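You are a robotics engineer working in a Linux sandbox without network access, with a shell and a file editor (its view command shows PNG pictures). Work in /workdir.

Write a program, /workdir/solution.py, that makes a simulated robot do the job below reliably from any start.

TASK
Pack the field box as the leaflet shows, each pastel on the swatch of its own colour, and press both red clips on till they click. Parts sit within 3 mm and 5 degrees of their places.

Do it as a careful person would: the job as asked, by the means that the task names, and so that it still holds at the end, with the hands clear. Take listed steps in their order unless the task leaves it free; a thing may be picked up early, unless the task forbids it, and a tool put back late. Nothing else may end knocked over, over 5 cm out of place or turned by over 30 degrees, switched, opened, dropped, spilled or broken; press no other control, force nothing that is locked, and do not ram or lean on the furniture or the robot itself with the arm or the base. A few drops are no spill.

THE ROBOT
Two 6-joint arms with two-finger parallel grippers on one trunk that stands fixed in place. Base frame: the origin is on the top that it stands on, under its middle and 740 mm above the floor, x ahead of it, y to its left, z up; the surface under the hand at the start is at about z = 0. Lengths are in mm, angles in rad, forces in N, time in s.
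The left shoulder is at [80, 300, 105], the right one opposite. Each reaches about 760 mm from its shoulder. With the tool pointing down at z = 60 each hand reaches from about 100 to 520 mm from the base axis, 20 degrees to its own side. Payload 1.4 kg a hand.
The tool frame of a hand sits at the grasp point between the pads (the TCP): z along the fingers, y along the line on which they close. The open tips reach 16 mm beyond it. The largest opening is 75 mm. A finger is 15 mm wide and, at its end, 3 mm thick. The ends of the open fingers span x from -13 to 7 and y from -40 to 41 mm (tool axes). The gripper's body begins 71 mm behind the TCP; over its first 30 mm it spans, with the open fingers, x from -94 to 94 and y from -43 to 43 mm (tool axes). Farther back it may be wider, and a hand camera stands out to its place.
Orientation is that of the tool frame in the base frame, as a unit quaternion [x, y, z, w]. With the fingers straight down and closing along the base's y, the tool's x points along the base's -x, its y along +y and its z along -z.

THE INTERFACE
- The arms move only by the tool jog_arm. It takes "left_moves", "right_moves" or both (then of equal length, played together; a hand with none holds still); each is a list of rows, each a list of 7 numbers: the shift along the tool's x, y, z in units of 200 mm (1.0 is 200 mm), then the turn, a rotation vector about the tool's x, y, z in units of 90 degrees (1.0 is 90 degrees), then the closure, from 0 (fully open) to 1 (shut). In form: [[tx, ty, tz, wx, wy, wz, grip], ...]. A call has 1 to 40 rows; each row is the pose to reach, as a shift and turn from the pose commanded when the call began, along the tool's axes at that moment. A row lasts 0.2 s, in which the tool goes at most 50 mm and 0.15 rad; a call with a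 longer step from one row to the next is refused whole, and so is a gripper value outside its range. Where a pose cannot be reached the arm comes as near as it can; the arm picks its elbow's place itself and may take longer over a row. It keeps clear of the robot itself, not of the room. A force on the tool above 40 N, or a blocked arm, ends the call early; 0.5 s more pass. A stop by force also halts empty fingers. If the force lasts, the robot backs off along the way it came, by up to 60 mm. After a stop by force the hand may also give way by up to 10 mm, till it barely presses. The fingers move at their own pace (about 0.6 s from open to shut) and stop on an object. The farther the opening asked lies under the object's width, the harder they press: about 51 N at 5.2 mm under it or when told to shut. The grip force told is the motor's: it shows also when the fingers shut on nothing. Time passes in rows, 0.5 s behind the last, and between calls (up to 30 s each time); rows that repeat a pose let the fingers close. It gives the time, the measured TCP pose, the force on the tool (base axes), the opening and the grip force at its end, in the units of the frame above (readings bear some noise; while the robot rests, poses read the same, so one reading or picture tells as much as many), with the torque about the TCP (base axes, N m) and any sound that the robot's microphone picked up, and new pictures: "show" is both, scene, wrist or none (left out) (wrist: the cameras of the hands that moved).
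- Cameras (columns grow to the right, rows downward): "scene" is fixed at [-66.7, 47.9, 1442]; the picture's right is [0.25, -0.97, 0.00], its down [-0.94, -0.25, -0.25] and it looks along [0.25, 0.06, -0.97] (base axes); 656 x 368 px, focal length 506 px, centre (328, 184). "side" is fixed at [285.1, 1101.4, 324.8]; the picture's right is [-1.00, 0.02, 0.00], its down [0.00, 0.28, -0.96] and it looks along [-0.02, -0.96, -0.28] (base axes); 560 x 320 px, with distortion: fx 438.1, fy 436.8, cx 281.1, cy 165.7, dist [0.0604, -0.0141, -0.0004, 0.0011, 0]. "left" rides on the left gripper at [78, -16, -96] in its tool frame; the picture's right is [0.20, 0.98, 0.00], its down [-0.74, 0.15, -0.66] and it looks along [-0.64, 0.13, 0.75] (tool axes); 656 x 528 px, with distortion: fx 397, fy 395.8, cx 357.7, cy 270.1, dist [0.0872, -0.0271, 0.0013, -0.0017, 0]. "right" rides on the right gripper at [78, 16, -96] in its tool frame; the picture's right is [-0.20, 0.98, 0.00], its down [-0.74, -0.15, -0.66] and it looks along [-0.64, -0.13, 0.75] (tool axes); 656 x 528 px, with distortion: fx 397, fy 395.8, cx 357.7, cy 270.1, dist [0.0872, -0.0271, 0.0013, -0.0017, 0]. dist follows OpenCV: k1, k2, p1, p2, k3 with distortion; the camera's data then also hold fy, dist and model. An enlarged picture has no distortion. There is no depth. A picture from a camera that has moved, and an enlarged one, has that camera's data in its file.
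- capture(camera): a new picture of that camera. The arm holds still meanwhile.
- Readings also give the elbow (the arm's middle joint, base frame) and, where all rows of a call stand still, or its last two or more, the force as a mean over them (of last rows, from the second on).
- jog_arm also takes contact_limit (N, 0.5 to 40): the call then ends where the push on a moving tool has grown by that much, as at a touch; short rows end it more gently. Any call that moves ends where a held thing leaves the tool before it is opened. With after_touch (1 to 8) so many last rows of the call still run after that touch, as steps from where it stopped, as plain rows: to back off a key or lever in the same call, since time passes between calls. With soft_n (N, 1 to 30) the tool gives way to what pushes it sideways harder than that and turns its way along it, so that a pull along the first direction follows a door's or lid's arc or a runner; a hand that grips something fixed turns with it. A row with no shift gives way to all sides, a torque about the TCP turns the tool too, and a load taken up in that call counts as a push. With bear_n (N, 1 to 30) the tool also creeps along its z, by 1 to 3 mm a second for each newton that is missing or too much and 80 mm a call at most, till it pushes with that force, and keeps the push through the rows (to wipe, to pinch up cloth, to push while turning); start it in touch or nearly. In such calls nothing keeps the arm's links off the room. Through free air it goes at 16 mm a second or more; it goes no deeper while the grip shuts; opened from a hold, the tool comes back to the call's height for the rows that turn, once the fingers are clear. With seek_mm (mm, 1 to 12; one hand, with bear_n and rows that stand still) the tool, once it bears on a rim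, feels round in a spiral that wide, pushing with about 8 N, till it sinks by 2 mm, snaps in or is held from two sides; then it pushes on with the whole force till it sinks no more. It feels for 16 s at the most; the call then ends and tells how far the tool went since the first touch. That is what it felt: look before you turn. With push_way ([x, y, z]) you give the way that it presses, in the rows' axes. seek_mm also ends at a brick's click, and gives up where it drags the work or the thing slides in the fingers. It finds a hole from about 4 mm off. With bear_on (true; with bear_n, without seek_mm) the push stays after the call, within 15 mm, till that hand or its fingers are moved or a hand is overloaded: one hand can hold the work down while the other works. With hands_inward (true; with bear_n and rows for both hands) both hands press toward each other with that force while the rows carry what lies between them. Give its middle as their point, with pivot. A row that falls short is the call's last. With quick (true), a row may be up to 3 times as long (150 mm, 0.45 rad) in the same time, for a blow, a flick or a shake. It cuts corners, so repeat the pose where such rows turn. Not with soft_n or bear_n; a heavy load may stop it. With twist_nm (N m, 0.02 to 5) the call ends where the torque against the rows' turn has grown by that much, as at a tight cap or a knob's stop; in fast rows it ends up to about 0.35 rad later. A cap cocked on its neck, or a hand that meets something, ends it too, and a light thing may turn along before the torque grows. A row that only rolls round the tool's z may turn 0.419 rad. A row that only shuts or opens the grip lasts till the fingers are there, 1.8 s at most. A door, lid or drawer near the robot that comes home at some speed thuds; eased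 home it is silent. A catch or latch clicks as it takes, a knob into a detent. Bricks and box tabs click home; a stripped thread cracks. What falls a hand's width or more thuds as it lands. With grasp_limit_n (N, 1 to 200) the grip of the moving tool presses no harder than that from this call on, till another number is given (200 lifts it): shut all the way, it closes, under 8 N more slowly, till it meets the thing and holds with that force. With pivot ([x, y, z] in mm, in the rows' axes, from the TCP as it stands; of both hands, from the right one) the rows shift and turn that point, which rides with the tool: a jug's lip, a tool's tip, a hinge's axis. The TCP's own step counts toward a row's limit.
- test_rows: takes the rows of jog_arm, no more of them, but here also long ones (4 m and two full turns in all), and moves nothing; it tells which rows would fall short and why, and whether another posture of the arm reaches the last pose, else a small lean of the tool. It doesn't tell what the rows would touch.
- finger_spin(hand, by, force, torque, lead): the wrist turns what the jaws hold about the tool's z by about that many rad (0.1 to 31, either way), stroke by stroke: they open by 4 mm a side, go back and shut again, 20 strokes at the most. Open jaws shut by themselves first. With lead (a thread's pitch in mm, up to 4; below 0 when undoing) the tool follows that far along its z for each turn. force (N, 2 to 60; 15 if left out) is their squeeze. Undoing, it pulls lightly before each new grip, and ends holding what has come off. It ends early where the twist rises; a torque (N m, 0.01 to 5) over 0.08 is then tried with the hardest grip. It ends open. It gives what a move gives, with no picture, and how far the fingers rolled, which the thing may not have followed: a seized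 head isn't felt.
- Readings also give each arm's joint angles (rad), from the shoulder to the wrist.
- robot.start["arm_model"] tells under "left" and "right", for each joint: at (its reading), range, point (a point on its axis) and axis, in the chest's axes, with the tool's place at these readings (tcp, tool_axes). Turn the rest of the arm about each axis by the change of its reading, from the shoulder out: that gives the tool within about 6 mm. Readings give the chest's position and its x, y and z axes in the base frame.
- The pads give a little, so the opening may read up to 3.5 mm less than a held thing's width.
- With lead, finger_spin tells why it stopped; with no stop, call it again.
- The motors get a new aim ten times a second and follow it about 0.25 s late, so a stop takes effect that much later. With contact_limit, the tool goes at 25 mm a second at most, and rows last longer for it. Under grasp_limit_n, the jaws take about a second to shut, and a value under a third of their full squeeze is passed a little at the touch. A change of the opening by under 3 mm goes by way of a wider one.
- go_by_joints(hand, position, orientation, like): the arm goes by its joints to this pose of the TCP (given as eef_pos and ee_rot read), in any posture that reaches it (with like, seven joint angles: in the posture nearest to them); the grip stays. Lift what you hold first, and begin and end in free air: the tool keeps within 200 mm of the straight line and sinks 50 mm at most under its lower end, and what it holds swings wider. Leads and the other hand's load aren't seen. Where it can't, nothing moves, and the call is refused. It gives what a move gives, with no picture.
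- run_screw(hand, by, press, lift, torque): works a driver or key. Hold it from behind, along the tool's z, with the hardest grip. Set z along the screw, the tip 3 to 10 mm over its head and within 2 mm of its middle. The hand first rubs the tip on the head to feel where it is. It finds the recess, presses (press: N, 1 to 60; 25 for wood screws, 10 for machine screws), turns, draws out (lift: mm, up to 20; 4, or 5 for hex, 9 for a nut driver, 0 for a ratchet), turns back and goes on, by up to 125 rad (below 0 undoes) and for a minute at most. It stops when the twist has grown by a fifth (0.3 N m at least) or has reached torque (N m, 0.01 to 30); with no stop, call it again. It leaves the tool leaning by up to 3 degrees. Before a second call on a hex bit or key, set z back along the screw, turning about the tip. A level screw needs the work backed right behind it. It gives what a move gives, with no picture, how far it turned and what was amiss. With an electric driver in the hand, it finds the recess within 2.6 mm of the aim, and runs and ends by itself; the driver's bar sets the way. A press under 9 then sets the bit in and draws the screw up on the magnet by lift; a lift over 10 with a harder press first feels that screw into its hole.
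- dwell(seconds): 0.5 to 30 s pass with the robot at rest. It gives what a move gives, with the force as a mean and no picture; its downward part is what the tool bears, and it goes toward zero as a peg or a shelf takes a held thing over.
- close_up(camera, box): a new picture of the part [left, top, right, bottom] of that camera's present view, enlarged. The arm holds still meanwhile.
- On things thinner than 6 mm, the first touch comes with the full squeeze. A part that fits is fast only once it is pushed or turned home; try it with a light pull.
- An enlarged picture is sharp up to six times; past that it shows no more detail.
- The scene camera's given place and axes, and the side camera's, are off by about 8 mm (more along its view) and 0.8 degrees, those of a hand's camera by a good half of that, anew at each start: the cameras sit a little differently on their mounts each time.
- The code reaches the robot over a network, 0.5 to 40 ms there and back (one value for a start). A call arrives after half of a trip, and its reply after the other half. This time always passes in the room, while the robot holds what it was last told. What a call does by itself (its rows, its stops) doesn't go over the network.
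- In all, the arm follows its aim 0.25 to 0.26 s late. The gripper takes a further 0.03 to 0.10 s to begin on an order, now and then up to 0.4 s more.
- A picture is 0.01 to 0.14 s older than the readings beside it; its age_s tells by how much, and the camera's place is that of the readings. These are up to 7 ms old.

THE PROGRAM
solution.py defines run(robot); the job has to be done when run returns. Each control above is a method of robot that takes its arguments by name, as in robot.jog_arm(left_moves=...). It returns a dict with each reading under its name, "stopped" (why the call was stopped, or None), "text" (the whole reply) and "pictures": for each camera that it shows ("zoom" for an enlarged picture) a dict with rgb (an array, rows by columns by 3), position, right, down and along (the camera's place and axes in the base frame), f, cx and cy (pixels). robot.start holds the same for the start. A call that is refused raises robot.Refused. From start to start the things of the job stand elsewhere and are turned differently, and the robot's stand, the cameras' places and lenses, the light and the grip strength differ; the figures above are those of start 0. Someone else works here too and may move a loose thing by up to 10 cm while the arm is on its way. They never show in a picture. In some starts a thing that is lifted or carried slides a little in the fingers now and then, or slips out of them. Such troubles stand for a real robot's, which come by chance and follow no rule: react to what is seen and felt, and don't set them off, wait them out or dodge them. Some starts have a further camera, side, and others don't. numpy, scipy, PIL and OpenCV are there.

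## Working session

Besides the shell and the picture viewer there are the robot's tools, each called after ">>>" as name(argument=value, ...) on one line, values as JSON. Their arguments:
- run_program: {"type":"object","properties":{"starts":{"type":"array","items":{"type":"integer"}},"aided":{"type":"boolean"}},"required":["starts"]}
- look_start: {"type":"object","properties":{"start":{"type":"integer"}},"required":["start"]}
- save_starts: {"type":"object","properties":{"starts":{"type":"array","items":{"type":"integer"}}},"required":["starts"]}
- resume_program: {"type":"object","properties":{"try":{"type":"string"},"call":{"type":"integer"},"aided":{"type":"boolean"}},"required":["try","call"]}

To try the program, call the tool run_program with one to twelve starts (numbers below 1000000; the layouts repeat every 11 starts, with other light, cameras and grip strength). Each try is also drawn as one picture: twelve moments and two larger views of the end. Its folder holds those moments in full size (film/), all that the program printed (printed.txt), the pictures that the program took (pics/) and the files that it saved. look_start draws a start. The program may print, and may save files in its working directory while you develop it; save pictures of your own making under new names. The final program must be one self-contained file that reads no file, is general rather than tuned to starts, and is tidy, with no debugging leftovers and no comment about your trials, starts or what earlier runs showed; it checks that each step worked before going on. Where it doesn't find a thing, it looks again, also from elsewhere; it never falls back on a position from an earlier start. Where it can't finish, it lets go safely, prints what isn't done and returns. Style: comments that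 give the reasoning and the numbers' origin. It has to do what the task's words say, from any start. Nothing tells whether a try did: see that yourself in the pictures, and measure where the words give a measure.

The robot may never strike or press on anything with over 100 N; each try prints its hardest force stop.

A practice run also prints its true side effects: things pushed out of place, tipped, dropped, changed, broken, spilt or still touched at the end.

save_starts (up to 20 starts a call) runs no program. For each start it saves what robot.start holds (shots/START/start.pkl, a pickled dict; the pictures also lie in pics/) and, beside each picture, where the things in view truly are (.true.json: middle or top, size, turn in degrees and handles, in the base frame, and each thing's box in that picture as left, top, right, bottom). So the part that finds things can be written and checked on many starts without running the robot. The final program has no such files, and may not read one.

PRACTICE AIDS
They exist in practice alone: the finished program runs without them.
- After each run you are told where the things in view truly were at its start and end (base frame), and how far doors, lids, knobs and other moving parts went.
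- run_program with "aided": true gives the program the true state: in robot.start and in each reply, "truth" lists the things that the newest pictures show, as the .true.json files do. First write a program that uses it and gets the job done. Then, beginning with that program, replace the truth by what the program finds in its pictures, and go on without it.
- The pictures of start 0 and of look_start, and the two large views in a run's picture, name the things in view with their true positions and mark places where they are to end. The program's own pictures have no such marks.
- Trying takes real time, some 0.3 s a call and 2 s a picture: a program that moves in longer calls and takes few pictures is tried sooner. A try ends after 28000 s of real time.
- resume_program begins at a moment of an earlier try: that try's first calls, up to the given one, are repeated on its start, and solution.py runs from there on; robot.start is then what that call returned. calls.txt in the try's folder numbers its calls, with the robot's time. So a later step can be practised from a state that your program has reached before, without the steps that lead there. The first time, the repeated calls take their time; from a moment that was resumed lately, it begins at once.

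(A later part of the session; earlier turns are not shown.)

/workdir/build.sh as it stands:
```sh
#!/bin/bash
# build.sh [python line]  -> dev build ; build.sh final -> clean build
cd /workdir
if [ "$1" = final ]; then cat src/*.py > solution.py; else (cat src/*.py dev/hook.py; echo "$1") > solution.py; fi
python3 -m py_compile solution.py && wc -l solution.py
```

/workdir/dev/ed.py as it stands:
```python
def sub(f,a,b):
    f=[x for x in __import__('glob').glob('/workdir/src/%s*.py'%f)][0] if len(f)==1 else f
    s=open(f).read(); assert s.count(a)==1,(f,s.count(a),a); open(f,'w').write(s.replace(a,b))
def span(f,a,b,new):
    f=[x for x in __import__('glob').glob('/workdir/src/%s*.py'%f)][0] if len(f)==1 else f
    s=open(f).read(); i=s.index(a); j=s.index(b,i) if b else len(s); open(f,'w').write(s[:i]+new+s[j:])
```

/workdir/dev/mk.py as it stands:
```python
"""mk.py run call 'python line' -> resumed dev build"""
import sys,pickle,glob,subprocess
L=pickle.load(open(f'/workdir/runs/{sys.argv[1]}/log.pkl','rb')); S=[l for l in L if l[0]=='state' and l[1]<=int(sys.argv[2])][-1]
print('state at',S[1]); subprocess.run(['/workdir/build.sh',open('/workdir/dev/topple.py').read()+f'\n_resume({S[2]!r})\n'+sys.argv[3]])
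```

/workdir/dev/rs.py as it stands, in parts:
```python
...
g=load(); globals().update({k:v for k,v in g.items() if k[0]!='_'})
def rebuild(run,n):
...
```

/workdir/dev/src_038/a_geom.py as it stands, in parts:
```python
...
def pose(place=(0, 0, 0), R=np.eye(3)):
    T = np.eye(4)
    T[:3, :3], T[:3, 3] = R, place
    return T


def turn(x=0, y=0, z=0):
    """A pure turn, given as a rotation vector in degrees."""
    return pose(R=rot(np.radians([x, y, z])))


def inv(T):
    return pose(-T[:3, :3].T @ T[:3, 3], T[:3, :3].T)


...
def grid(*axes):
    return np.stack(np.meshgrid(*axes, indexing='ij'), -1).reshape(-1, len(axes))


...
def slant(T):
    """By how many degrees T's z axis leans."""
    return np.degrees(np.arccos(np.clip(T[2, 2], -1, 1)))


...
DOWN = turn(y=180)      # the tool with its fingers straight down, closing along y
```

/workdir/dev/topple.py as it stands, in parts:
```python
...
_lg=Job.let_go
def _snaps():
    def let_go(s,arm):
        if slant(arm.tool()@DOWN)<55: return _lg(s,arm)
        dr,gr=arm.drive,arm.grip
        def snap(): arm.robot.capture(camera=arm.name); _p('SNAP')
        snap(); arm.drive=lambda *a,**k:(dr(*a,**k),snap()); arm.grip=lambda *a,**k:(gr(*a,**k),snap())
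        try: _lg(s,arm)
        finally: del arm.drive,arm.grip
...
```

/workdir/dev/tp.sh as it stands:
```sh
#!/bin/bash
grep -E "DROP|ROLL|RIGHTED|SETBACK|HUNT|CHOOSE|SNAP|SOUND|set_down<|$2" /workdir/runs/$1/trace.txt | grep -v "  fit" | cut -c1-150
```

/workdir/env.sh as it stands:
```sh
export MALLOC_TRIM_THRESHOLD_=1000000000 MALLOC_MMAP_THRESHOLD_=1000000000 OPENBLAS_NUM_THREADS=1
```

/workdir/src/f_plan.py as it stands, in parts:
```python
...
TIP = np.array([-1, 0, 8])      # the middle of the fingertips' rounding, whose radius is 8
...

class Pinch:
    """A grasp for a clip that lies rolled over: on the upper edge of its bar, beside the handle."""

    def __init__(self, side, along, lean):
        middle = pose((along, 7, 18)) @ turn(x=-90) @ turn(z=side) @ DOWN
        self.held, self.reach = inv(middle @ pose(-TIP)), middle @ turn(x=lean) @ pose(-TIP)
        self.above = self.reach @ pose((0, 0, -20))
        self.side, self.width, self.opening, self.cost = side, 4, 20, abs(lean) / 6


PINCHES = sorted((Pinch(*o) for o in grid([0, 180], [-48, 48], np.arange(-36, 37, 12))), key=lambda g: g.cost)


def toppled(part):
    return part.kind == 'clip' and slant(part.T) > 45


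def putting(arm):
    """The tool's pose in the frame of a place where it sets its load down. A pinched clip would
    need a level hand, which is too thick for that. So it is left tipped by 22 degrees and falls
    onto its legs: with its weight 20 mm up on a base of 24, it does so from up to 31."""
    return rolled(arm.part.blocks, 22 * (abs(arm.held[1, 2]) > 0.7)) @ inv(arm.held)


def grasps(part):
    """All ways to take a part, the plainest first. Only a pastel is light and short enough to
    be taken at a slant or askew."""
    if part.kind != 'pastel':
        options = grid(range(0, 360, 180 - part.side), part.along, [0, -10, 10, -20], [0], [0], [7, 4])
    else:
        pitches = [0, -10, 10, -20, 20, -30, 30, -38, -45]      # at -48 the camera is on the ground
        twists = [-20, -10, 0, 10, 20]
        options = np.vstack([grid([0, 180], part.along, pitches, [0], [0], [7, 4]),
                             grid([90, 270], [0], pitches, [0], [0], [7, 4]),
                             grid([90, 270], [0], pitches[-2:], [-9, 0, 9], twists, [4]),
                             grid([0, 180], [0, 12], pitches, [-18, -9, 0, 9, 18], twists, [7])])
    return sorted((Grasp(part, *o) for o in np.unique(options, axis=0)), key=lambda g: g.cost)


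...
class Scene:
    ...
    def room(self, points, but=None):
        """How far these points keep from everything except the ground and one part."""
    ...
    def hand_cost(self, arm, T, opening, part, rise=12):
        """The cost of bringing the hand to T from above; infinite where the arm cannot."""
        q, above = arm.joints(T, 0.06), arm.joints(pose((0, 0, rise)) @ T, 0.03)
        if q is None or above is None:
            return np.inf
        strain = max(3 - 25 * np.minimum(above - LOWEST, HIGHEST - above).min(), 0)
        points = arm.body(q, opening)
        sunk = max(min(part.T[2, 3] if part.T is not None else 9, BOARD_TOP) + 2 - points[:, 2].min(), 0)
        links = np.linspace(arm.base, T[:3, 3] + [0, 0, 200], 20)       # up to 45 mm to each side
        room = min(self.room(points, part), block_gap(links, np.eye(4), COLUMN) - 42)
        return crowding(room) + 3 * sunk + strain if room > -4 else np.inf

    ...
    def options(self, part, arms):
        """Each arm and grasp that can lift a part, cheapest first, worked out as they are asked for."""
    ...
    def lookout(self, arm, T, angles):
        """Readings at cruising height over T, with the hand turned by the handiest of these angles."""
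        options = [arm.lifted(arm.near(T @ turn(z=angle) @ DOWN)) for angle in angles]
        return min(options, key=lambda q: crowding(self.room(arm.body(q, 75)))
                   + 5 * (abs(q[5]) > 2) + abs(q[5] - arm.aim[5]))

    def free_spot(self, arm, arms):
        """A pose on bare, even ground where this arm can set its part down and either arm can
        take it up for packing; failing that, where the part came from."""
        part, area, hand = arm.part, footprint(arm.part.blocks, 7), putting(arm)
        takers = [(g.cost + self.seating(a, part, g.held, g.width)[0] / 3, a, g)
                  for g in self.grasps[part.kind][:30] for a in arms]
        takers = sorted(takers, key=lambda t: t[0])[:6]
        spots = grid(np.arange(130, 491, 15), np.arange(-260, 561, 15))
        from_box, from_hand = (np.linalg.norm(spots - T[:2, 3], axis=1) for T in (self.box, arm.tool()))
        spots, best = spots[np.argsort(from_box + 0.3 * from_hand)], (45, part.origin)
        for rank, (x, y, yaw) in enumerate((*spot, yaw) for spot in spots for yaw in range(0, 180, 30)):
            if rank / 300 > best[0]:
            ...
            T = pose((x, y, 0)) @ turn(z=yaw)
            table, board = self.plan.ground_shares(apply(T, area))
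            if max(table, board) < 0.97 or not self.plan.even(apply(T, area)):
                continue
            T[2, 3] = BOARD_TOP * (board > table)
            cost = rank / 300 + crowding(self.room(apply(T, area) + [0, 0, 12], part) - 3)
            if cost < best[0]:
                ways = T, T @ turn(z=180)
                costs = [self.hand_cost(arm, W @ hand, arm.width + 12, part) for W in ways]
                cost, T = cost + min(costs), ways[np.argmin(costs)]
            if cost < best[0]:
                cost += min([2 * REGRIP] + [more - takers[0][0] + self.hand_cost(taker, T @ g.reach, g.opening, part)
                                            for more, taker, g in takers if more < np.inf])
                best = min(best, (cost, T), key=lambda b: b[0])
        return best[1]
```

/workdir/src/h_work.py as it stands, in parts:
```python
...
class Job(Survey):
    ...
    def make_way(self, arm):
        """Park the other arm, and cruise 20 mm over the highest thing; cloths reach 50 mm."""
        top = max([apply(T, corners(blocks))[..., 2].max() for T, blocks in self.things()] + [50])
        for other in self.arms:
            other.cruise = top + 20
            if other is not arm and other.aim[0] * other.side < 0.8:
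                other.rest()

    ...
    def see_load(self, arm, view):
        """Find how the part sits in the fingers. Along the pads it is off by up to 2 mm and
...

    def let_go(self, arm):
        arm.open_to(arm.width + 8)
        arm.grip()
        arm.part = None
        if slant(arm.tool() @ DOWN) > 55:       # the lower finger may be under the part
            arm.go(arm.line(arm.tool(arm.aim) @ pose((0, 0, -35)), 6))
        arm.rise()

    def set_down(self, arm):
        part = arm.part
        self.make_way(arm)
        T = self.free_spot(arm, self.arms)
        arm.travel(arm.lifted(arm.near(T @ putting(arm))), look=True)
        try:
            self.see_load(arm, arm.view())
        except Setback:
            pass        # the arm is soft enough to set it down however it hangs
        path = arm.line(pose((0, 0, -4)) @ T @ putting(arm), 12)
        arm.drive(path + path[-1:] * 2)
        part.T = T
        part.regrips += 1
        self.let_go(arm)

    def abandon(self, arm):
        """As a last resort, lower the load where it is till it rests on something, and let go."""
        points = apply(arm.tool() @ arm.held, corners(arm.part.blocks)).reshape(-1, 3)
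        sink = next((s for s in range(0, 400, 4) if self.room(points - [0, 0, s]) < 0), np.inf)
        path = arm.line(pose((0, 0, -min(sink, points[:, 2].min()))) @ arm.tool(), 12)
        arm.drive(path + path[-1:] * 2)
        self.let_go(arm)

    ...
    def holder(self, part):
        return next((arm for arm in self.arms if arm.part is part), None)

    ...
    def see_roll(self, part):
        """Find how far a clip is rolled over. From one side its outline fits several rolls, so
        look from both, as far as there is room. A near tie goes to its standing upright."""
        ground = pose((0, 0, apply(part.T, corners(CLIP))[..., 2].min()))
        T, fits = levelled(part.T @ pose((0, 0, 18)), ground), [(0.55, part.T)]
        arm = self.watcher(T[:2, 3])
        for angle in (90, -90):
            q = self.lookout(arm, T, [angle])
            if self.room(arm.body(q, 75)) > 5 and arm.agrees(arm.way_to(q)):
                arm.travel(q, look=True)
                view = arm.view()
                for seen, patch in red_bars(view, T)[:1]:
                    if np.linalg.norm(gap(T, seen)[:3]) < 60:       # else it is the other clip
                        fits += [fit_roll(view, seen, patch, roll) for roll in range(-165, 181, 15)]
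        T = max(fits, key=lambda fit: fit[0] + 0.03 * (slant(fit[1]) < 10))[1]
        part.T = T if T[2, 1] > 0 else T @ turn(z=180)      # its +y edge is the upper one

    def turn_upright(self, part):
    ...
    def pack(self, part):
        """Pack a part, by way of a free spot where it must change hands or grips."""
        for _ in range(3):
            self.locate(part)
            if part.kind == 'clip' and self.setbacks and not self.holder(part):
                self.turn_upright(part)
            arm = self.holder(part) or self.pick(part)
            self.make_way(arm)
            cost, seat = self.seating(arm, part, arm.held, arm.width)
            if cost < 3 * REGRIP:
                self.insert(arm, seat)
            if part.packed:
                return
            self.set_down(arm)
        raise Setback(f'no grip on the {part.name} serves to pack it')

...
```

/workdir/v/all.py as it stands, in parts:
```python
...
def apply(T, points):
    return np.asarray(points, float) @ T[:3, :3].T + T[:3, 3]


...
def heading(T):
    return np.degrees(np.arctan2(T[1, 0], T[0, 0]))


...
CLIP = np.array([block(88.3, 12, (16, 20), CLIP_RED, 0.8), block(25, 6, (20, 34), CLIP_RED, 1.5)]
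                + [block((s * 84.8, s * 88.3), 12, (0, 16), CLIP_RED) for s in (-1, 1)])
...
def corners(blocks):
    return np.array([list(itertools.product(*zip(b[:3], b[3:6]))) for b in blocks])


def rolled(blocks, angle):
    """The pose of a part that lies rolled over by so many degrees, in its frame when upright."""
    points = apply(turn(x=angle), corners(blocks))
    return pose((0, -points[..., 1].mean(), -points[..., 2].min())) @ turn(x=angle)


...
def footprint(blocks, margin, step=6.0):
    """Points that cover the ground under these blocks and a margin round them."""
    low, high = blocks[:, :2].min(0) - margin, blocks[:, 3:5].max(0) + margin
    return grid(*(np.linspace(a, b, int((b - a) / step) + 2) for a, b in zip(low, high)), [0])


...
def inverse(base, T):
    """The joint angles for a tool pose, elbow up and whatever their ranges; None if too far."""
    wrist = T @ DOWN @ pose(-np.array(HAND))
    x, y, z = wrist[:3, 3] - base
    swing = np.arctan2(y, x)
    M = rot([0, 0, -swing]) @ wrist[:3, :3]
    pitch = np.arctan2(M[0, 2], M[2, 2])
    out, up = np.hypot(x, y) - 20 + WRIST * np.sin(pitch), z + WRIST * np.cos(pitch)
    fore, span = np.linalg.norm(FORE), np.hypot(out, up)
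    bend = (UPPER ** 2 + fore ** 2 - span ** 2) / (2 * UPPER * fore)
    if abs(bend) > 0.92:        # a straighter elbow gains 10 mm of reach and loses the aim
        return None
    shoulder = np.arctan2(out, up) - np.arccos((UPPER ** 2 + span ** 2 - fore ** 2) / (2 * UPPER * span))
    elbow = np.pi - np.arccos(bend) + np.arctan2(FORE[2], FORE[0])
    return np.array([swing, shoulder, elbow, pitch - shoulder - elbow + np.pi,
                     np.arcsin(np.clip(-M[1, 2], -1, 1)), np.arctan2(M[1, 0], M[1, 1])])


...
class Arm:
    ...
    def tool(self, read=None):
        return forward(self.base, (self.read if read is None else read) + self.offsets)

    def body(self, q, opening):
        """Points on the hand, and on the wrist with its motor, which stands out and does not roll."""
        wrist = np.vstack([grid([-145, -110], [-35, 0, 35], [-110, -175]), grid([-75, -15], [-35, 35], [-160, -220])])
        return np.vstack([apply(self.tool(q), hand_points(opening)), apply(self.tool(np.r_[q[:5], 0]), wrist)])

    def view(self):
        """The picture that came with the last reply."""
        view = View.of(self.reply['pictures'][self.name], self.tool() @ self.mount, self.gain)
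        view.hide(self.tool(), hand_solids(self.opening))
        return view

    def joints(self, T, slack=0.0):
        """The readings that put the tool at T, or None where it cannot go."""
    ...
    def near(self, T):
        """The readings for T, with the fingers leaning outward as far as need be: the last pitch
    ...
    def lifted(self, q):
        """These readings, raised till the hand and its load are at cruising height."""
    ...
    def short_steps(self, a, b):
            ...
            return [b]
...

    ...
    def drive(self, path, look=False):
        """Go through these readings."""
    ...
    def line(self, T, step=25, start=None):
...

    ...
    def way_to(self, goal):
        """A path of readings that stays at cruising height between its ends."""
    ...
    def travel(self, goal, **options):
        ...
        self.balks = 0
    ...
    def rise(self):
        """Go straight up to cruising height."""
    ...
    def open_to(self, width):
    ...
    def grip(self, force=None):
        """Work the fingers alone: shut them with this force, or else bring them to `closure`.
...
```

```bash
cd /workdir/dev; . ../env.sh; PYTHONPATH=. python3 - <<'EOF'
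from ed import *
span('f','class Pinch:','def grasps(part)','''class Pinch:
    """A grasp for a clip that lies rolled over: on an edge of its bar, beside the handle."""

    def __init__(self, edge, side, along, lean):
        middle = turn(z=edge) @ pose((along, 7, 18)) @ turn(x=-90) @ turn(z=side) @ DOWN
        self.held, self.reach = inv(middle @ pose(-TIP)), middle @ turn(x=lean) @ pose(-TIP)
        self.above = self.reach @ pose((0, 0, -20))
        self.side, self.width, self.opening, self.cost = side, 4, 20, abs(lean) / 6


PINCHES = sorted((Pinch(*o) for o in grid([0, 180], [0, 180], [-48, 48], range(-36, 37, 12))), key=lambda g: g.cost)


def toppled(part):
    return part.kind == 'clip' and slant(part.T) > 45


def pinching(held):
    return abs(held[2, 1]) > 0.9


def putting(arm):
    """The tool's pose in the frame of a place where it sets its load down. A pinched clip would
    need a level hand, which is too thick for that. So it is set down tipped by 26 degrees; with
    its weight 20 mm up on a base of 24, it balances at 31."""
    return rolled(arm.part.blocks, -26 * arm.held[2, 1] * pinching(arm.held)) @ inv(arm.held)


''')
sub('f','''        if q is None or above is None:
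            return np.inf
''','''        if q is None or above is None:
            return np.inf
        if slant(T @ DOWN) > 55 and arm.joints(T @ pose((0, 0, -55)), 0.06) is None:    # it has to back out
            return np.inf
''')
span('h','    def let_go','    def set_down','''    def let_go(self, arm):
        arm.open_to(arm.width + 8)
        arm.grip()
        if arm.part and pinching(arm.held):     # the upper finger tips it onto its legs; the lower is under it
            T = arm.tool(arm.aim)
            for back, down in ((12, 10), (40, 5)):
                arm.drive(arm.line(pose((0, 0, -down)) @ T @ pose((0, 0, -back)), 3))
        arm.part = None
        arm.rise()

''')
sub('h','''        T = max(fits, key=lambda fit: fit[0] + 0.03 * (slant(fit[1]) < 10))[1]
        part.T = T if T[2, 1] > 0 else T @ turn(z=180)      # its +y edge is the upper one
''','''        part.T = max(fits, key=lambda fit: fit[0] + 0.03 * (slant(fit[1]) < 10))[1]
''')
sub('h','''            if part.kind == 'clip' and self.setbacks and not self.holder(part):''','''            if part.kind == 'clip' and (part.last is not None or part.shunned) and not self.holder(part):''')
EOF
grep -n "def slant" -A4 ../src/a_geom.py; sed -n 1,40p rs.py
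```

```text
79:def slant(T):
80-    """By how many degrees T's z axis leans."""
81-    return np.degrees(np.arccos(np.clip(T[2, 2], -1, 1)))
82-
83-
"""rebuild the Job of a run at a call"""
from rf import *
g=load(); globals().update({k:v for k,v in g.items() if k[0]!='_'})
def rebuild(run,n):
    d,L=loadrun(run); S=[l for l in L if l[0]=='state' and l[1]<=n][-1][2]; sv=[l for l in L if l[0]=='survey' and l[1]<=n][-1]
    class R: start=L[0][4]
    j=Job(R); j.fix,j.box,j.racks=np.array(S['fix']),np.array(S['box']),[np.array(T) for T in S['racks']]
    by={p.name:p for p in j.parts}; j.parts=[by[x[0]] for x in S['parts']]; Ts={x[0]:x[1] for x in sv[2]['parts']}
    for p,(nm,seat,packed) in zip(j.parts,S['parts']): p.packed=packed; p.seat=np.array(seat); p.T=Ts[nm]
    for a,(o,m,gn,aim,c) in zip(j.arms,S['arms']): a.offsets,a.mount,a.gain,a.aim,a.box=np.array(o),np.array(m),np.array(gn),np.array(aim),j.box
    mid=j.box[1,3]*.5+100; j.plan=Plan(scene_views(g,d,L,sv[1],j.fix),(-20,mid-640),(740,mid+640)); j.plan.rule_out(j.box,BOX_HULL)
    for p in j.parts:
        if p.T is not None: j.plan.rule_out(p.T,p.blocks)
        if p.packed: p.T=None
    j.plan.map_clutter(); j.level_known=True
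    return j,by
def why(j,arm,T,opening,part):
    q=arm.joints(T,0.06)
    if q is None: return 'joints %s'%(None if inverse(arm.base,T) is None else (inverse(arm.base,T)-arm.offsets).round(2))
    pts=arm.body(q,opening)
    return 'clut %.0f stands %s robot %.0f things %.0f low %.0f'%(j.plan.clutter_gap(pts),[round(block_gap(pts,*s)) for s in j.plan.stands],block_gap(pts,np.eye(4),ROBOT),min(block_gap(pts,*t) for t in j.things(part)),pts[:,2].min())
```

```bash
cd /workdir/dev; . ../env.sh; cat > t109.py <<'EOF'
"""coverage of pinches + path sanity"""
from rs import *
import time
from multiprocessing import Pool
def one(a):
    run,n=a; j,by=rebuild(run,n); rng=np.random.default_rng(n); clips=[p for p in j.parts if p.kind=='clip']; homes=[p.T for p in clips]; out=[]
    for arm in j.arms: arm.cruise=72; arm.aim=arm.lifted(np.array([.95*arm.side,.25,1.35,1.45,0,0]))
    def sane(arm,path,load=None):
        P=np.array([arm.tool(q)[:3,3] for q in [arm.aim]+path]); arm.aim=path[-1]; rooms=[];lows=[]
        for q in path:
            pts=arm.body(q,20); rooms.append(j.room(pts[::2],part)); lows.append(pts[:,2].min())
        return np.linalg.norm(np.diff(P,axis=0),axis=1).max(),min(rooms),min(lows)
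    for t in range(9):
        k=t%2; part=clips[k]
        while True:
            T=pose((*(homes[k][:2,3]+rng.uniform(0,.5)*(j.box[:2,3]-homes[k][:2,3])+rng.normal(0,25,2)),8))@turn(z=heading(homes[k])+rng.normal(0,30)); roll=(113,-113,90,180)[t%4]*rng.choice([1,-1])
            T=T@rolled(CLIP,roll)
            if j.room(apply(T,footprint(CLIP,0)+[0,0,18]),part)>5: break
        part.T=T; o=next(j.options(part,j.arms),None); s=f'{run[-3:]} {T[:2,3].round()} h{heading(T):4.0f} r{roll:4d} '
        if o is None: s+='NO PINCH'
        else:
            arm,gr=o; home=arm.aim
            try:
                r=[sane(arm,arm.way_to(arm.lifted(arm.near(T@gr.reach)))),sane(arm,arm.way_to(arm.near(T@gr.above))),sane(arm,arm.line(T@gr.reach,10))]
                arm.part,arm.held,arm.width,part.origin,part.T=part,gr.held,4,T,None; t0=time.time(); S=j.free_spot(arm,j.arms)
                s+=f'{arm.name[0]} tilt {slant(T@gr.reach@DOWN):.0f} '+('NO SPOT' if S is T else f'spot {S[:2,3].round()} t{time.time()-t0:.0f}')
                r.append(sane(arm,arm.way_to(arm.lifted(arm.near(S@putting(arm)))))); r.append(sane(arm,arm.line(pose((0,0,-4))@S@putting(arm),12))); G=arm.tool(arm.aim); arm.part=None
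                for b,dn in((12,10),(40,5)): r.append(sane(arm,arm.line(pose((0,0,-dn))@G@pose((0,0,-b)),3)))
                r.append(sane(arm,arm.line(pose(arm.tool(arm.lifted(arm.aim))[:3,3],arm.tool(arm.aim)[:3,:3])))); r.append(sane(arm,arm.way_to(j.lookout(arm,S,[90]))))
                r=np.array(r); s+=f' step {r[:,0].max():.0f}@{r[:,0].argmax()} room {r[:,1].min():.0f}@{r[:,1].argmin()} low {r[:,2].min():.0f}@{r[:,2].argmin()}'
            except Setback as e: s+=' SETBACK '+str(e)
            arm.part=None; arm.aim=home
        part.T=homes[k]; out.append(s)
    return out
R=[('038_start%d'%s,n) for s,n in {105:341,106:340,108:363,110:442,113:349,134:486}.items()]
with Pool(3) as p:
    for o in p.map(one,R): print('\n'.join(o))
EOF
time python3 t109.py
```

```text
105 [218. 440.] h -29 r-113 l tilt 23 spot [340. 460.] t2 step 23@3 room 42@4 low 9@5
105 [354. -81.] h-161 r-113 r tilt 23 spot [325. -20.] t1 step 35@0 room 28@6 low 9@5
105 [313. 424.] h -23 r -90 l tilt 0 spot [370. 460.] t3 step 27@0 room -4@6 low 9@5
105 [352. -45.] h-179 r-180 r tilt 66 spot [370. -20.] t1 step 48@0 room 43@0 low 9@5
105 [294. 454.] h -57 r 113 l tilt 23 spot [340. 460.] t2 step 22@1 room 34@2 low 9@5
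105 [316.  -3.] h 164 r-113 r tilt 23 spot [325. -20.] t1 step 34@0 room 28@6 low 9@5
105 [289. 655.] h -16 r  90 l tilt 0 spot [340. 460.] t2 step 24@3 room 42@4 low 9@5
105 [ 299. -113.] h-150 r-180 l tilt 66 spot [370. 460.] t2 step 208@0 room -2@5 low 9@5
105 [208. 581.] h -48 r 113 l tilt 23 spot [340. 460.] t2 step 22@1 room 45@6 low 9@5
106 [335. 400.] h   2 r-113 l tilt 23 spot [370. 445.] t2 step 42@0 room -4@5 low 9@5
106 [313. -79.] h-138 r 113 l tilt 23 spot [340. 445.] t2 step 51@3 room 8@5 low 9@5
106 [312. 488.] h  16 r  90 l tilt 0 spot [340. 445.] t2 step 22@0 room 37@6 low 9@5
106 [ 378. -130.] h 156 r 180 l tilt 66 spot [340. 475.] t4 step 43@0 room -0@5 low 9@5
106 [283. 484.] h   1 r-113 l tilt 23 spot [340. 475.] t4 step 22@1 room -0@5 low 9@5
106 [ 359. -142.] h 167 r 113 l tilt 23 spot [340. 475.] t4 step 46@3 room -0@5 low 9@5
106 [313. 509.] h -33 r -90 l tilt 0 spot [340. 445.] t2 step 21@3 room 37@6 low 9@5
106 [318. -44.] h 168 r-180 r tilt 66 spot [265. -65.] t2 step 222@8 room 7@4 low 9@5
106 [280. 572.] h -13 r-113 l tilt 11 spot [340. 445.] t2 step 22@3 room 47@2 low 9@5
108 [ 356. -107.] h-150 r-113 r tilt 23 spot [280. -65.] t1 step 151@8 room 4@5 low -1@5
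108 [389. 511.] h -77 r-113 l tilt 11 spot [370. 445.] t3 step 22@3 room -4@5 low 9@5
108 [379. -73.] h-166 r -90 r tilt 0 spot [280. -65.] t2 step 151@8 room 4@5 low -1@5
108 [338. 401.] h -27 r-180 l tilt 54 spot [340. 445.] t2 step 24@3 room -4@2 low 9@5
108 [395. -43.] h-158 r-113 r tilt 23 spot [280. -65.] t2 step 151@8 room 4@5 low -1@5
108 [321. 619.] h -61 r-113 l tilt 1 spot [340. 445.] t2 step 22@3 room 37@4 low 9@5
108 [395. -71.] h-167 r -90 r tilt 0 spot [280. -65.] t2 step 151@8 room 4@5 low -1@5
108 [345. 473.] h -65 r 180 l tilt 54 spot [340. 445.] t2 step 24@3 room 37@4 low 9@5
108 [427. -66.] h-160 r 113 l tilt 23 spot [490. 325.] t2 step 39@3 room -4@5 low 9@5
110 [ 351. -136.] h -25 r-113 l tilt 23 spot [325. 490.] t3 step 47@3 room 4@6 low 9@5
110 [334. 598.] h  47 r 113 l tilt 23 spot [325. 445.] t2 step 29@0 room 27@8 low 9@5
110 [370. -93.] h  25 r -90 l tilt 0 spot [325. 460.] t3 step 100@3 room 19@6 low 9@5
110 [406. 566.] h -58 r 180 l tilt 66 spot [355. 460.] t4 step 30@3 room -3@6 low 9@5
110 [351. -60.] h  18 r-113 l tilt 23 spot [325. 460.] t2 step 77@3 room 19@6 low 9@5
110 [321. 398.] h  -9 r-113 l tilt 23 spot [355. 460.] t4 step 36@0 room -3@6 low 9@5
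110 [ 341. -137.] h  19 r -90 r tilt 0 spot [310.  10.] t1 step 44@8 room 41@4 low 9@5
110 [362. 432.] h -42 r-180 NO PINCH
110 [ 339. -118.] h  31 r 113 r tilt 23 spot [310. -20.] t1 step 29@0 room 30@6 low 9@5
113 [244. 547.] h   6 r-113 l tilt 23 spot [475. 340.] t1 step 22@1 room -5@5 low 9@5
113 [271. -49.] h-175 r 113 l tilt 23 spot [475. 340.] t2 step 118@0 room -5@5 low 9@5
113 [253. 448.] h  36 r  90 l tilt 0 spot [325. 460.] t2 step 21@3 room 10@2 low 9@5
113 [249. -45.] h 131 r-180 r tilt 54 spot [325. -20.] t1 step 76@0 room 14@2 low 9@5
113 [231. 550.] h   1 r 113 l tilt 23 spot [325. 460.] t2 step 22@1 room 34@6 low 9@5
113 [283. -46.] h-135 r 113 l tilt 23 spot [325. 460.] t2 step 71@3 room 17@5 low 9@5
113 [171. 593.] h -25 r  90 l tilt 0 spot [325. 460.] t2 step 21@3 room 34@6 low 9@5
113 [ 264. -105.] h 171 r 180 l tilt 66 spot [355. 460.] t3 step 43@0 room -4@6 low 9@5
113 [187. 663.] h -24 r-113 l tilt 11 spot [325. 460.] t2 step 24@3 room 34@6 low 9@5
134 [257. 457.] h -17 r 113 l tilt 23 spot [340. 325.] t1 step 22@1 room 5@3 low 9@5
134 [ 291. -217.] h -17 r-113 r tilt 23 spot [310. 355.] t3 step 123@8 room 8@8 low 9@5
134 [303. 498.] h -12 r -90 l tilt 0 spot [310. 355.] t1 step 23@0 room -4@5 low 9@5
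134 [265. -90.] h  -0 r-180 r tilt 66 spot [310. 400.] t2 step 164@3 room 8@8 low 9@5
134 [332. 630.] h   3 r-113 l tilt 1 spot [310. 400.] t2 step 31@3 room 29@6 low -2@5
134 [ 253. -116.] h  49 r-113 l tilt 23 spot [340. 325.] t1 step 136@0 room 21@6 low 9@5
134 [341. 569.] h -35 r -90 l tilt 0 spot [340. 325.] t1 step 22@3 room 21@6 low 9@5
134 [ 298. -134.] h   9 r 180 l tilt 54 spot [310. 400.] t2 step 39@0 room 12@1 low -2@5
134 [324. 519.] h -10 r 113 l tilt 23 spot [340. 325.] t1 step 22@1 room 21@7 low 9@5
real	1m0.273s
user	1m53.098s
sys	0m2.041s
```

```bash
cd /workdir/dev; . ../env.sh; PYTHONPATH=. python3 - <<'EOF'
from ed import *
sub('e',"    if abs(bend) > 0.92:        # a straighter","    if not -0.92 < bend < 1:    # a straighter")
sub('f','''        if slant(T @ DOWN) > 55 and arm.joints(T @ pose((0, 0, -55)), 0.06) is None:    # it has to back out
            return np.inf
''','')
span('f','def pinching(held)','def grasps(part)','''def putting(arm):
    """The tool's poses, in the frame of the place, as it sets its load down and then leaves it.

    A pinched clip would need a level hand, which is too thick for that. So it is set down tipped
    by 26 degrees, close to the 31 at which it balances (its weight is 20 mm up on a base of 24).
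    Once the jaws are open, the upper finger tips it onto its legs and the lower one backs out."""
    edge = arm.held[2, 1]
    if abs(edge) < 0.9:
        return [inv(arm.held)]
    T = rolled(CLIP, -26 * edge) @ inv(arm.held)
    return [pose((0, 0, -down)) @ T @ pose((0, 0, -back)) for back, down in ((0, 0), (12, 14), (40, 9))]


''')
sub('f',"part, area, hand = arm.part,","part, area, hands = arm.part,")
sub('f',"costs = [self.hand_cost(arm, W @ hand, arm.width + 12, part) for W in ways]","costs = [max(self.hand_cost(arm, W @ hand, arm.width + 12, part) for hand in hands) for W in ways]")
span('h','    def let_go','    def abandon','''    def let_go(self, arm, way=()):
        arm.open_to(arm.width + 8)
        arm.grip()
        arm.part = None
        for T in way:
            arm.drive(arm.line(T, 3))
        arm.rise()

    def set_down(self, arm):
        part = arm.part
        self.make_way(arm)
        T = self.free_spot(arm, self.arms)
        arm.travel(arm.lifted(arm.near(T @ putting(arm)[0])), look=True)
        try:
            self.see_load(arm, arm.view())
        except Setback:
            pass        # the arm is soft enough to set it down however it hangs
        down, *away = (T @ hand for hand in putting(arm))
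        path = arm.line(pose((0, 0, -4)) @ down, 12)
        arm.drive(path + path[-1:] * 2)
        part.T = T
        part.regrips += 1
        self.let_go(arm, away)

''')
sub('t109.py',"""        P=np.array([arm.tool(q)[:3,3] for q in [arm.aim]+path]); arm.aim=path[-1]; rooms=[];lows=[]
        for q in path:
            pts=arm.body(q,20); rooms""","""        P=np.array([arm.tool(q)[:3,3] for q in [arm.aim]+path]); A=[arm.aim]; arm.aim=path[-1]; rooms=[];lows=[]
        for q in path: A+=arm.short_steps(A[-1],q)
        for q in A[1:]:
            pts=arm.body(q,20)
            if arm.part and arm.tool(q)[2,3]>60: pts=np.vstack([pts,np.repeat(apply(arm.tool(q)@arm.held,corners(CLIP)).reshape(-1,3),2,0)])
            rooms""")
sub('t109.py',"arm.near(S@putting(arm)))))); r.append(sane(arm,arm.line(pose((0,0,-4))@S@putting(arm),12))); G=arm.tool(arm.aim); arm.part=None","arm.near(S@putting(arm)[0]))))); H=putting(arm); r.append(sane(arm,arm.line(pose((0,0,-4))@S@H[0],12))); arm.part=None")
sub('t109.py',"for b,dn in((12,10),(40,5)): r.append(sane(arm,arm.line(pose((0,0,-dn))@G@pose((0,0,-b)),3)))","for h in H[1:]: r.append(sane(arm,arm.line(S@h,3)))")
sub('topple.py',"    def let_go(s,arm):\n        if slant(arm.tool()@DOWN)<55: return _lg(s,arm)","    def let_go(s,arm,way=()):\n        if not way: return _lg(s,arm)")
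sub('topple.py',"try: _lg(s,arm)","try: _lg(s,arm,way)")
EOF
time python3 t109.py | awk '{print}' | cut -c1-110
```

```text
105 [218. 440.] h -29 r-113 l tilt 23 spot [340. 460.] t3 step 23@3 room 28@4 low 9@5
105 [354. -81.] h-161 r-113 r tilt 23 spot [325. -20.] t2 step 35@0 room 27@4 low 9@5
105 [313. 424.] h -23 r -90 l tilt 0 spot [370. 505.] t14 step 27@0 room 7@6 low 9@5
105 [352. -45.] h-179 r-180 r tilt 66 spot [370. -20.] t2 step 48@0 room 28@4 low 9@5
105 [294. 454.] h -57 r 113 l tilt 23 spot [340. 460.] t4 step 22@1 room 21@3 low 9@5
105 [316.  -3.] h 164 r-113 r tilt 23 spot [325. -20.] t2 step 34@0 room 27@4 low 9@5
105 [289. 655.] h -16 r  90 l tilt 0 spot [340. 460.] t4 step 24@3 room 28@4 low 9@5
105 [ 299. -113.] h-150 r-180 l tilt 66 spot [385. 460.] t5 step 208@0 room -0@6 low 9@5
105 [208. 581.] h -48 r 113 l tilt 23 spot [340. 460.] t4 step 22@1 room 28@4 low 9@5
106 [335. 400.] h   2 r-113 l tilt 23 spot [370. 490.] t10 step 42@0 room 6@6 low 9@5
106 [313. -79.] h-138 r 113 l tilt 23 spot [340. 445.] t2 step 51@3 room 8@5 low 9@5
106 [312. 488.] h  16 r  90 l tilt 0 spot [340. 445.] t3 step 22@0 room 22@4 low 9@5
106 [ 378. -130.] h 156 r 180 l tilt 66 spot [490. 415.] t9 step 43@0 room 13@6 low 9@5
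106 [283. 484.] h   1 r-113 l tilt 23 spot [430. 475.] t7 step 22@1 room 28@5 low 9@5
106 [ 359. -142.] h 167 r 113 l tilt 23 spot [490. 415.] t9 step 38@0 room 13@6 low 9@5
106 [313. 509.] h -33 r -90 l tilt 0 spot [340. 445.] t3 step 21@3 room 22@4 low 9@5
106 [318. -44.] h 168 r-180 r tilt 66 spot [235. -95.] t4 step 220@8 room 3@7 low 9@5
106 [280. 572.] h -13 r-113 l tilt 11 spot [340. 445.] t3 step 22@3 room 22@4 low 9@5
108 [ 356. -107.] h-150 r-113 r tilt 23 spot [265. -65.] t3 step 162@8 room 21@5 low 9@5
108 [389. 511.] h -77 r-113 l tilt 11 spot [370. 490.] t13 step 22@3 room 11@5 low 9@5
108 [379. -73.] h-166 r -90 r tilt 0 spot [265. -65.] t4 step 162@8 room 21@5 low 9@5
108 [338. 401.] h -27 r-180 l tilt 54 spot [340. 445.] t4 step 24@3 room -4@2 low 9@5
108 [395. -43.] h-158 r-113 r tilt 23 spot [265. -65.] t3 step 162@8 room 21@5 low 9@5
108 [321. 619.] h -61 r-113 l tilt 1 spot [340. 445.] t4 step 22@3 room 23@4 low 9@5
108 [395. -71.] h-167 r -90 r tilt 0 spot [265. -65.] t3 step 162@8 room 21@5 low 9@5
108 [345. 473.] h -65 r 180 l tilt 66 spot [370. 490.] t13 step 28@3 room 11@5 low 9@5
108 [427. -66.] h-160 r 113 l tilt 23 spot [340. 445.] t4 step 39@3 room 11@4 low 9@5
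110 [ 351. -136.] h -25 r-113 l tilt 23 spot [430. 475.] t11 step 38@0 room 24@3 low 9@5
110 [334. 598.] h  47 r 113 l tilt 23 spot [325. 445.] t3 step 29@0 room 19@4 low 9@5
110 [370. -93.] h  25 r -90 l tilt 0 spot [325. 460.] t4 step 100@3 room 19@3 low 9@5
110 [406. 566.] h -58 r 180 l tilt 66 spot [355. 490.] t9 step 30@3 room 4@6 low 9@5
110 [351. -60.] h  18 r-113 l tilt 23 spot [325. 460.] t4 step 77@3 room 19@6 low 9@5
110 [321. 398.] h  -9 r-113 l tilt 23 spot [355. 490.] t9 step 36@0 room 4@6 low 9@5
110 [ 341. -137.] h  19 r -90 r tilt 0 spot [310.  10.] t1 step 44@8 room 32@4 low 9@5
110 [362. 432.] h -42 r-180 NO PINCH
110 [ 339. -118.] h  31 r 113 r tilt 23 spot [325. -20.] t1 step 29@0 room 22@4 low 9@5
113 [244. 547.] h   6 r-113 l tilt 23 spot [325. 460.] t3 step 22@1 room 26@4 low 9@5
113 [271. -49.] h-175 r 113 l tilt 23 spot [325. 460.] t4 step 118@0 room 14@3 low 9@5
113 [253. 448.] h  36 r  90 l tilt 0 spot [325. 460.] t4 step 21@3 room 10@2 low 9@5
113 [249. -45.] h 131 r-180 r tilt 54 spot [325. -20.] t2 step 76@0 room 14@2 low 9@5
113 [231. 550.] h   1 r 113 l tilt 23 spot [325. 460.] t4 step 22@1 room 26@4 low 9@5
113 [283. -46.] h-135 r 113 l tilt 23 spot [325. 460.] t4 step 71@3 room 14@3 low 9@5
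113 [171. 593.] h -25 r  90 l tilt 0 spot [325. 460.] t4 step 21@3 room 26@4 low 9@5
113 [ 264. -105.] h 171 r 180 l tilt 66 spot [355. 505.] t11 step 43@0 room 6@6 low 9@5
113 [187. 663.] h -24 r-113 l tilt 11 spot [325. 460.] t3 step 24@3 room 18@3 low 9@5
134 [257. 457.] h -17 r 113 l tilt 23 spot [355. 325.] t2 step 22@1 room 6@3 low 9@5
134 [ 291. -217.] h -17 r-113 r tilt 23 spot [310. 385.] t3 SETBACK the right arm does not reach that far
134 [303. 498.] h -12 r -90 l tilt 0 spot [310. 385.] t3 step 23@0 room 14@6 low 9@5
134 [265. -90.] h  -0 r-180 r tilt 66 spot [310. 400.] t4 step 164@3 room 8@8 low 9@5
134 [332. 630.] h   3 r-113 l tilt 1 spot [310. 430.] t4 step 26@3 room 27@4 low 9@5
134 [ 253. -116.] h  49 r-113 l tilt 23 spot [355. 325.] t2 step 136@0 room 24@3 low 9@5
134 [341. 569.] h -35 r -90 l tilt 0 spot [355. 325.] t2 step 22@3 room 36@6 low 9@5
134 [ 298. -134.] h   9 r 180 l tilt 54 spot [310. 430.] t4 step 45@3 room 12@1 low 9@5
134 [324. 519.] h -10 r 113 l tilt 23 spot [355. 325.] t2 step 22@1 room 36@6 low 9@5
real	2m0.861s
user	3m40.273s
sys	0m3.344s
```

```bash
cd /workdir/dev; . ../env.sh; python3 mk.py 038_start105 341 '_snaps(); _topple([(1,45,80,(-20,-80)),(1,38,60),(0,45,70),(1,45,70),(0,55,90),(1,38,60),(0,38,60)],finish=True)'
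```

```text
2272 solution.py
state at 341
```

>>> resume_program(try="038_start105", call=341)

```text
start 105: the program ran to its end; ended at 2023 s after 426 calls; force stops 0; side effects: none; picture: runs/044_start105/film.png
truly, at the start (base frame, mm): field box middle [297.0, 200.0, 28.0], turned -90.0 degrees; chunky pastel middle [383.0, 10.0, 17.0], turned -139.0 degrees; chunky pastel middle [494.0, -4.0, 17.0], turned -84.0 degrees; chunky pastel middle [620.0, -113.0, 9.0], turned -81.0 degrees; chunky pastel middle [452.0, -198.0, 17.0], turned -108.0 degrees; chunky pastel middle [281.0, -14.0, 17.0], turned -109.0 degrees; chunky pastel middle [375.0, -100.0, 17.0], turned 78.0 degrees; chunky pastel middle [281.0, -114.0, 17.0], turned 54.0 degrees; chunky pastel middle [157.0, 106.0, 9.0], turned -122.0 degrees; chunky pastel middle [478.0, 77.0, 17.0], turned -133.0 degrees; chunky pastel middle [126.0, 2.0, 9.0], turned 27.0 degrees; chunky pastel middle [110.0, -128.0, 9.0], turned -143.0 degrees; chunky pastel middle [221.0, -9.0, 17.0], turned 26.0 degrees; foam-lined cover middle [190.0, 473.0, 21.0], turned -78.0 degrees; foam-lined cover middle [355.0, 450.0, 22.0], turned 0.0 degrees; foam-lined cover middle [463.0, 450.0, 22.0], turned 0.0 degrees
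truly, at the end (base frame, mm): field box middle [297.0, 200.0, 28.0], turned -90.0 degrees; foam-lined cover middle [297.0, 200.0, 51.0], turned 90.0 degrees; foam-lined cover middle [296.0, 291.0, 51.0], turned 90.0 degrees; foam-lined cover middle [297.0, 107.0, 51.0], turned -90.0 degrees; divider middle [297.0, 245.0, 32.0], turned -90.0 degrees; divider middle [296.0, 154.0, 32.0], turned 90.0 degrees; spring clip middle [297.0, 154.0, 49.0], turned 90.0 degrees; spring clip middle [297.0, 246.0, 49.0], turned 90.0 degrees; purple duster middle [353.0, -568.0, 19.0]; red duster middle [119.0, -503.0, 14.0]; orange duster middle [299.0, -339.0, 16.0]; blue painting shirt middle [371.0, 825.0, 25.0]; yellow painting shirt middle [122.0, 835.0, 24.0]; packing board middle [354.0, 200.0, 9.0], turned -90.0 degrees; frame leaflet middle [641.0, 720.0, 133.0], turned -90.0 degrees; holder leaflet middle [641.0, -400.0, 133.0], turned -90.0 degrees
[45, 80, (-20, -80)] True
[38, 60] True
[45, 70] True
[45, 70] True
[55, 90] True
[38, 60] True
[38, 60] True
clicks 2
calls 426 real 966 cpu 172
```

```bash
cd /workdir; dev/tp.sh 044_start105 'let_go<set_down' | grep -v SNAP
```

```text
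[8] CHOOSE clip 1 left at [232. 600.   4.] side 90 slant 0 cost 0.0 open 64 room 52.3
[15] DROP clip 1 [209. 521.  80.] -45
[24] HUNT clip 1
[25] HUNT found [197. 501.   4.] [  0.   0. -23.]
[30] ROLL clip 1 112 [202. 516.  27.] -24
[31] CHOOSE clip 1 left at [202. 516.  27.] side 0 slant 90 cost 0.0 open 20 room 28.9
[38] l set_down<turn_upright n24 at [275. 423. 114.] err (-0.8 -0.4 -0.6 | 0.2 0.3 -0.3) F [ 1. -0. -1.] w3.0 t1067
[39] l set_down<turn_upright n9 at [276. 424.  35.] err (0.3 -0.4 3.5 | -0.2 -0.1 0.4) F [ 0. -1.  1.] w3.0 t1070
[55] ROLL clip 1 2 [293. 470.   8.] 57
[55] RIGHTED
[56] CHOOSE clip 1 left at [293. 470.   8.] side 90 slant 0 cost 0.0 open 64 room 79.9
[63] DROP clip 1 [295. 469.  60.] 38
[72] HUNT clip 1
[74] HUNT found [297. 498.   4.] [ 0.  0. 53.]
[79] ROLL clip 1 111 [299. 466.  26.] 59
[80] CHOOSE clip 1 left at [299. 466.  26.] side 180 slant 90 cost 0.0 open 20 room 108.4
[88] l set_down<turn_upright n30 at [400. 456. 111.] err (-2.1 -0.7 -4.7 | -0.4 0.7 0.2) F [-0.  0.  0.] w2.7 t1189
[89] l set_down<turn_upright n9 at [404. 458.  35.] err (1.4 1.1 2.6 | 0.0 -0.3 0.1) F [-0.  0.  1.] w2.7 t1192
[105] ROLL clip 1 2 [394. 507.  12.] -94
[105] RIGHTED
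[107] CHOOSE clip 2 right at [ 317. -168.    6.] side 90 slant 0 cost 0.0 open 64 room 25.5
[113] DROP clip 2 [ 314. -169.   70.] 45
[129] ROLL clip 2 178 [ 313. -208.   32.] 3
[131] CHOOSE clip 2 left at [ 313. -208.   32.] side 0 slant 90 cost 4.0 open 20 room 51.3
[142] l set_down<turn_upright n54 at [ 303. -101.  109.] err (-0.3 1.4 -6.5 | 0.8 0.5 0.0) F [ 0. -0. -0.] w3.1 t1333
[143] l set_down<turn_upright n9 at [ 303. -103.   40.] err (0.5 -2.9 6.5 | -0.8 -0.3 0.2) F [0. 1. 1.] w3.1 t1336
[161] ROLL clip 2 1 [331. -63.   4.] -120
[161] RIGHTED
[164] CHOOSE clip 1 left at [397. 503.   8.] side 90 slant 0 cost 0.0 open 64 room 88.9
[170] DROP clip 1 [395. 504.  70.] -45
[179] HUNT clip 1
[181] HUNT found [337. 544.   4.] [  0.   0. -80.]
[186] ROLL clip 1 90 [317. 505.  19.] -91
[187] CHOOSE clip 1 left at [317. 505.  19.] side 0 slant 90 cost 0.0 open 20 room 63.3
[193] l set_down<turn_upright n26 at [283. 412. 114.] err (-0.2 -0.7 -1.3 | -0.3 0.2 -0.2) F [ 0. -1. -1.] w2.9 t1452
[194] l set_down<turn_upright n9 at [284. 412.  35.] err (1.2 0.6 3.0 | 0.4 -0.7 0.1) F [ 1. -2. -1.] w2.9 t1454
[210] ROLL clip 1 0 [287. 460.   8.] -90
[210] RIGHTED
[211] CHOOSE clip 2 left at [334. -60.   7.] side 90 slant 10 cost 0.7 open 64 room 71.4
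[219] DROP clip 2 [330. -60.  90.] -55
[235] ROLL clip 2 176 [315. -44.  41.] -117
[236] CHOOSE clip 2 left at [315. -44.  41.] side 0 slant 90 cost 6.0 open 20 room 11.9
[245] l set_down<turn_upright n37 at [442. 508. 116.] err (0.3 -0.2 -0.8 | 0.1 0.3 0.1) F [ 0.  2. -0.] w3.0 t1583
[246] l set_down<turn_upright n10 at [447. 509.  36.] err (0.2 0.8 5.9 | 0.1 -0.8 -0.3) F [ 0. -0.  0.] w3.0 t1586
[261] ROLL clip 2 2 [420. 467.   8.] 55
[261] RIGHTED
[262] CHOOSE clip 1 left at [288. 458.   8.] side 90 slant 0 cost 0.0 open 64 room 56.0
[268] DROP clip 1 [285. 460.  60.] -38
[277] HUNT clip 1
[279] HUNT found [270. 478.   4.] [ 0.  0. 85.]
[285] ROLL clip 1 111 [291. 459.  26.] 91
[286] CHOOSE clip 1 left at [291. 459.  26.] side 180 slant 90 cost 0.0 open 20 room 76.4
[294] l set_down<turn_upright n39 at [343. -99. 117.] err (0.3 -1.0 1.4 | -0.1 0.2 0.2) F [1. 1. 0.] w2.7 t1700
[295] l set_down<turn_upright n10 at [345. -99.  39.] err (0.5 -1.7 7.4 | -0.7 -0.5 -0.4) F [ 0. -0.  1.] w2.7 t1703
[311] ROLL clip 1 0 [338. -49.   9.] -92
[311] RIGHTED
[312] CHOOSE clip 2 left at [421. 466.   8.] side 90 slant 0 cost 0.0 open 64 room 52.0
[319] DROP clip 2 [421. 467.  60.] -38
[329] HUNT clip 2
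[331] HUNT found [397. 525.   4.] [ 0.  0. 64.]
[337] ROLL clip 2 91 [361. 505.  20.] 56
[338] CHOOSE clip 2 left at [361. 505.  20.] side 0 slant 90 cost 0.0 open 20 room 65.3
[344] l set_down<turn_upright n23 at [274. 422. 114.] err (-0.8 -0.7 -1.5 | 0.2 0.3 -0.2) F [ 0. -0. -0.] w2.9 t1820
[345] l set_down<turn_upright n9 at [276. 422.  35.] err (0.7 -0.9 3.2 | -0.4 -0.1 0.4) F [0. 1. 1.] w2.9 t1823
[361] ROLL clip 2 3 [294. 469.   8.] 58
[361] RIGHTED
[367] ROLL clip 2 1 [295. 468.   7.] 58
[368] CHOOSE clip 2 left at [295. 468.   7.] side 90 slant 0 cost 0.0 open 64 room 78.6
[393] ROLL clip 1 2 [338. -49.   9.] -92
[394] CHOOSE clip 1 left at [338. -49.   9.] side 90 slant 0 cost 0.0 open 64 room 71.0
[417] ROLL clip 2 1 [309. 160.  32.] 1
[424] ROLL clip 1 0 [307. 253.  31.] 2
```

```bash
cd /workdir; for f in runs/0[0-3]*/printed.txt; do grep -H -E "has left the fingers|stopped: .*(left|slip)" $f; done | sed -E 's#runs/([0-9]+_start[0-9]+)/printed.txt:#\1 #' | cut -c1-150 | awk '{k="other"; if($0~/pastel/)k="pastel"; if($0~/clip/)k="clip"; if($0~/cover/)k="cover"; if($0~/divider/)k="divider"; n[k]++; r[k]=r[k]" "$1} END{for(k in n) print k,n[k],r[k]}' | cut -c1-900; grep -h "stopped" runs/03*/printed.txt | cut -c1-160 | sort | uniq -c | sort -rn | head
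```

```text
other 43  016_start5 016_start6 016_start8 016_start8 019_start27 019_start27 026_start36 026_start39 026_start39 026_start43 030_start48 030_start50 030_start50 031_start50 031_start52 031_start52 031_start52 031_start52 031_start60 034_start75 035_start112 035_start112 036_start112 036_start112 036_start112 036_start112 036_start89 036_start92 036_start92 036_start92 037_start103 037_start97 037_start97 038_start109 038_start110 038_start110 038_start110 038_start111 038_start111 039_start119 039_start167 039_start167 039_start167
     93 Setback: the right arm was stopped: out of reach
     10 Setback: the left arm was stopped: out of reach
      7 Setback: the left arm was stopped: stopped in row 9 (left hand): the held thing left the tool; the commanded pose is now the measured one
      6 Setback: the left arm was stopped: stopped in row 7 (left hand): the held thing left the tool; the commanded pose is now the measured one
      5 Setback: the left arm was stopped: stopped in row 8 (left hand): the held thing left the tool; the commanded pose is now the measured one
      4 Setback: the right arm was stopped: stopped in row 8 (right hand): the held thing left the tool; the commanded pose is now the measured one
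      2 Setback: the right arm was stopped: stopped in row 9 (right hand): the held thing left the tool; the commanded pose is now the measured one
      2 Setback: the right arm was stopped: stopped in row 7 (right hand): the held thing left the tool; the commanded pose is now the measured one
      2 Setback: the left arm was stopped: stopped in row 11 (left hand): the held thing left the tool; the commanded pose is now the measured one
      1 Setback: the right arm was stopped: stopped in row 16 (right hand): the held thing left the tool; the commanded pose is now the measured one
```

```bash
cd /workdir; for f in runs/0[1-3]*/trace.txt; do awk -v f=$(basename $(dirname $f)) '/PACK|CHOOSE/{p=$3" "$4} /SETBACK.*held thing left/{print f,p}' $f; done | awk '{k=$2; if($3=="pastel")k="pastel"; n[k]++; r[k]=r[k]" "$1} END{for(k in n) print k,n[k],r[k]}' | cut -c1-700; ls -d runs/0[1-3]*_start* | wc -l
```

```text
pastel 36  016_start5 016_start6 016_start8 016_start8 019_start27 019_start27 026_start36 026_start39 026_start39 030_start48 030_start50 030_start50 031_start50 031_start52 031_start52 031_start52 031_start52 031_start60 034_start75 035_start112 035_start112 036_start112 036_start112 036_start112 036_start112 036_start89 036_start92 036_start92 036_start92 037_start97 037_start97 038_start109 038_start110 038_start110 038_start110 038_start111
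cover 2  037_start103 038_start111
147
```

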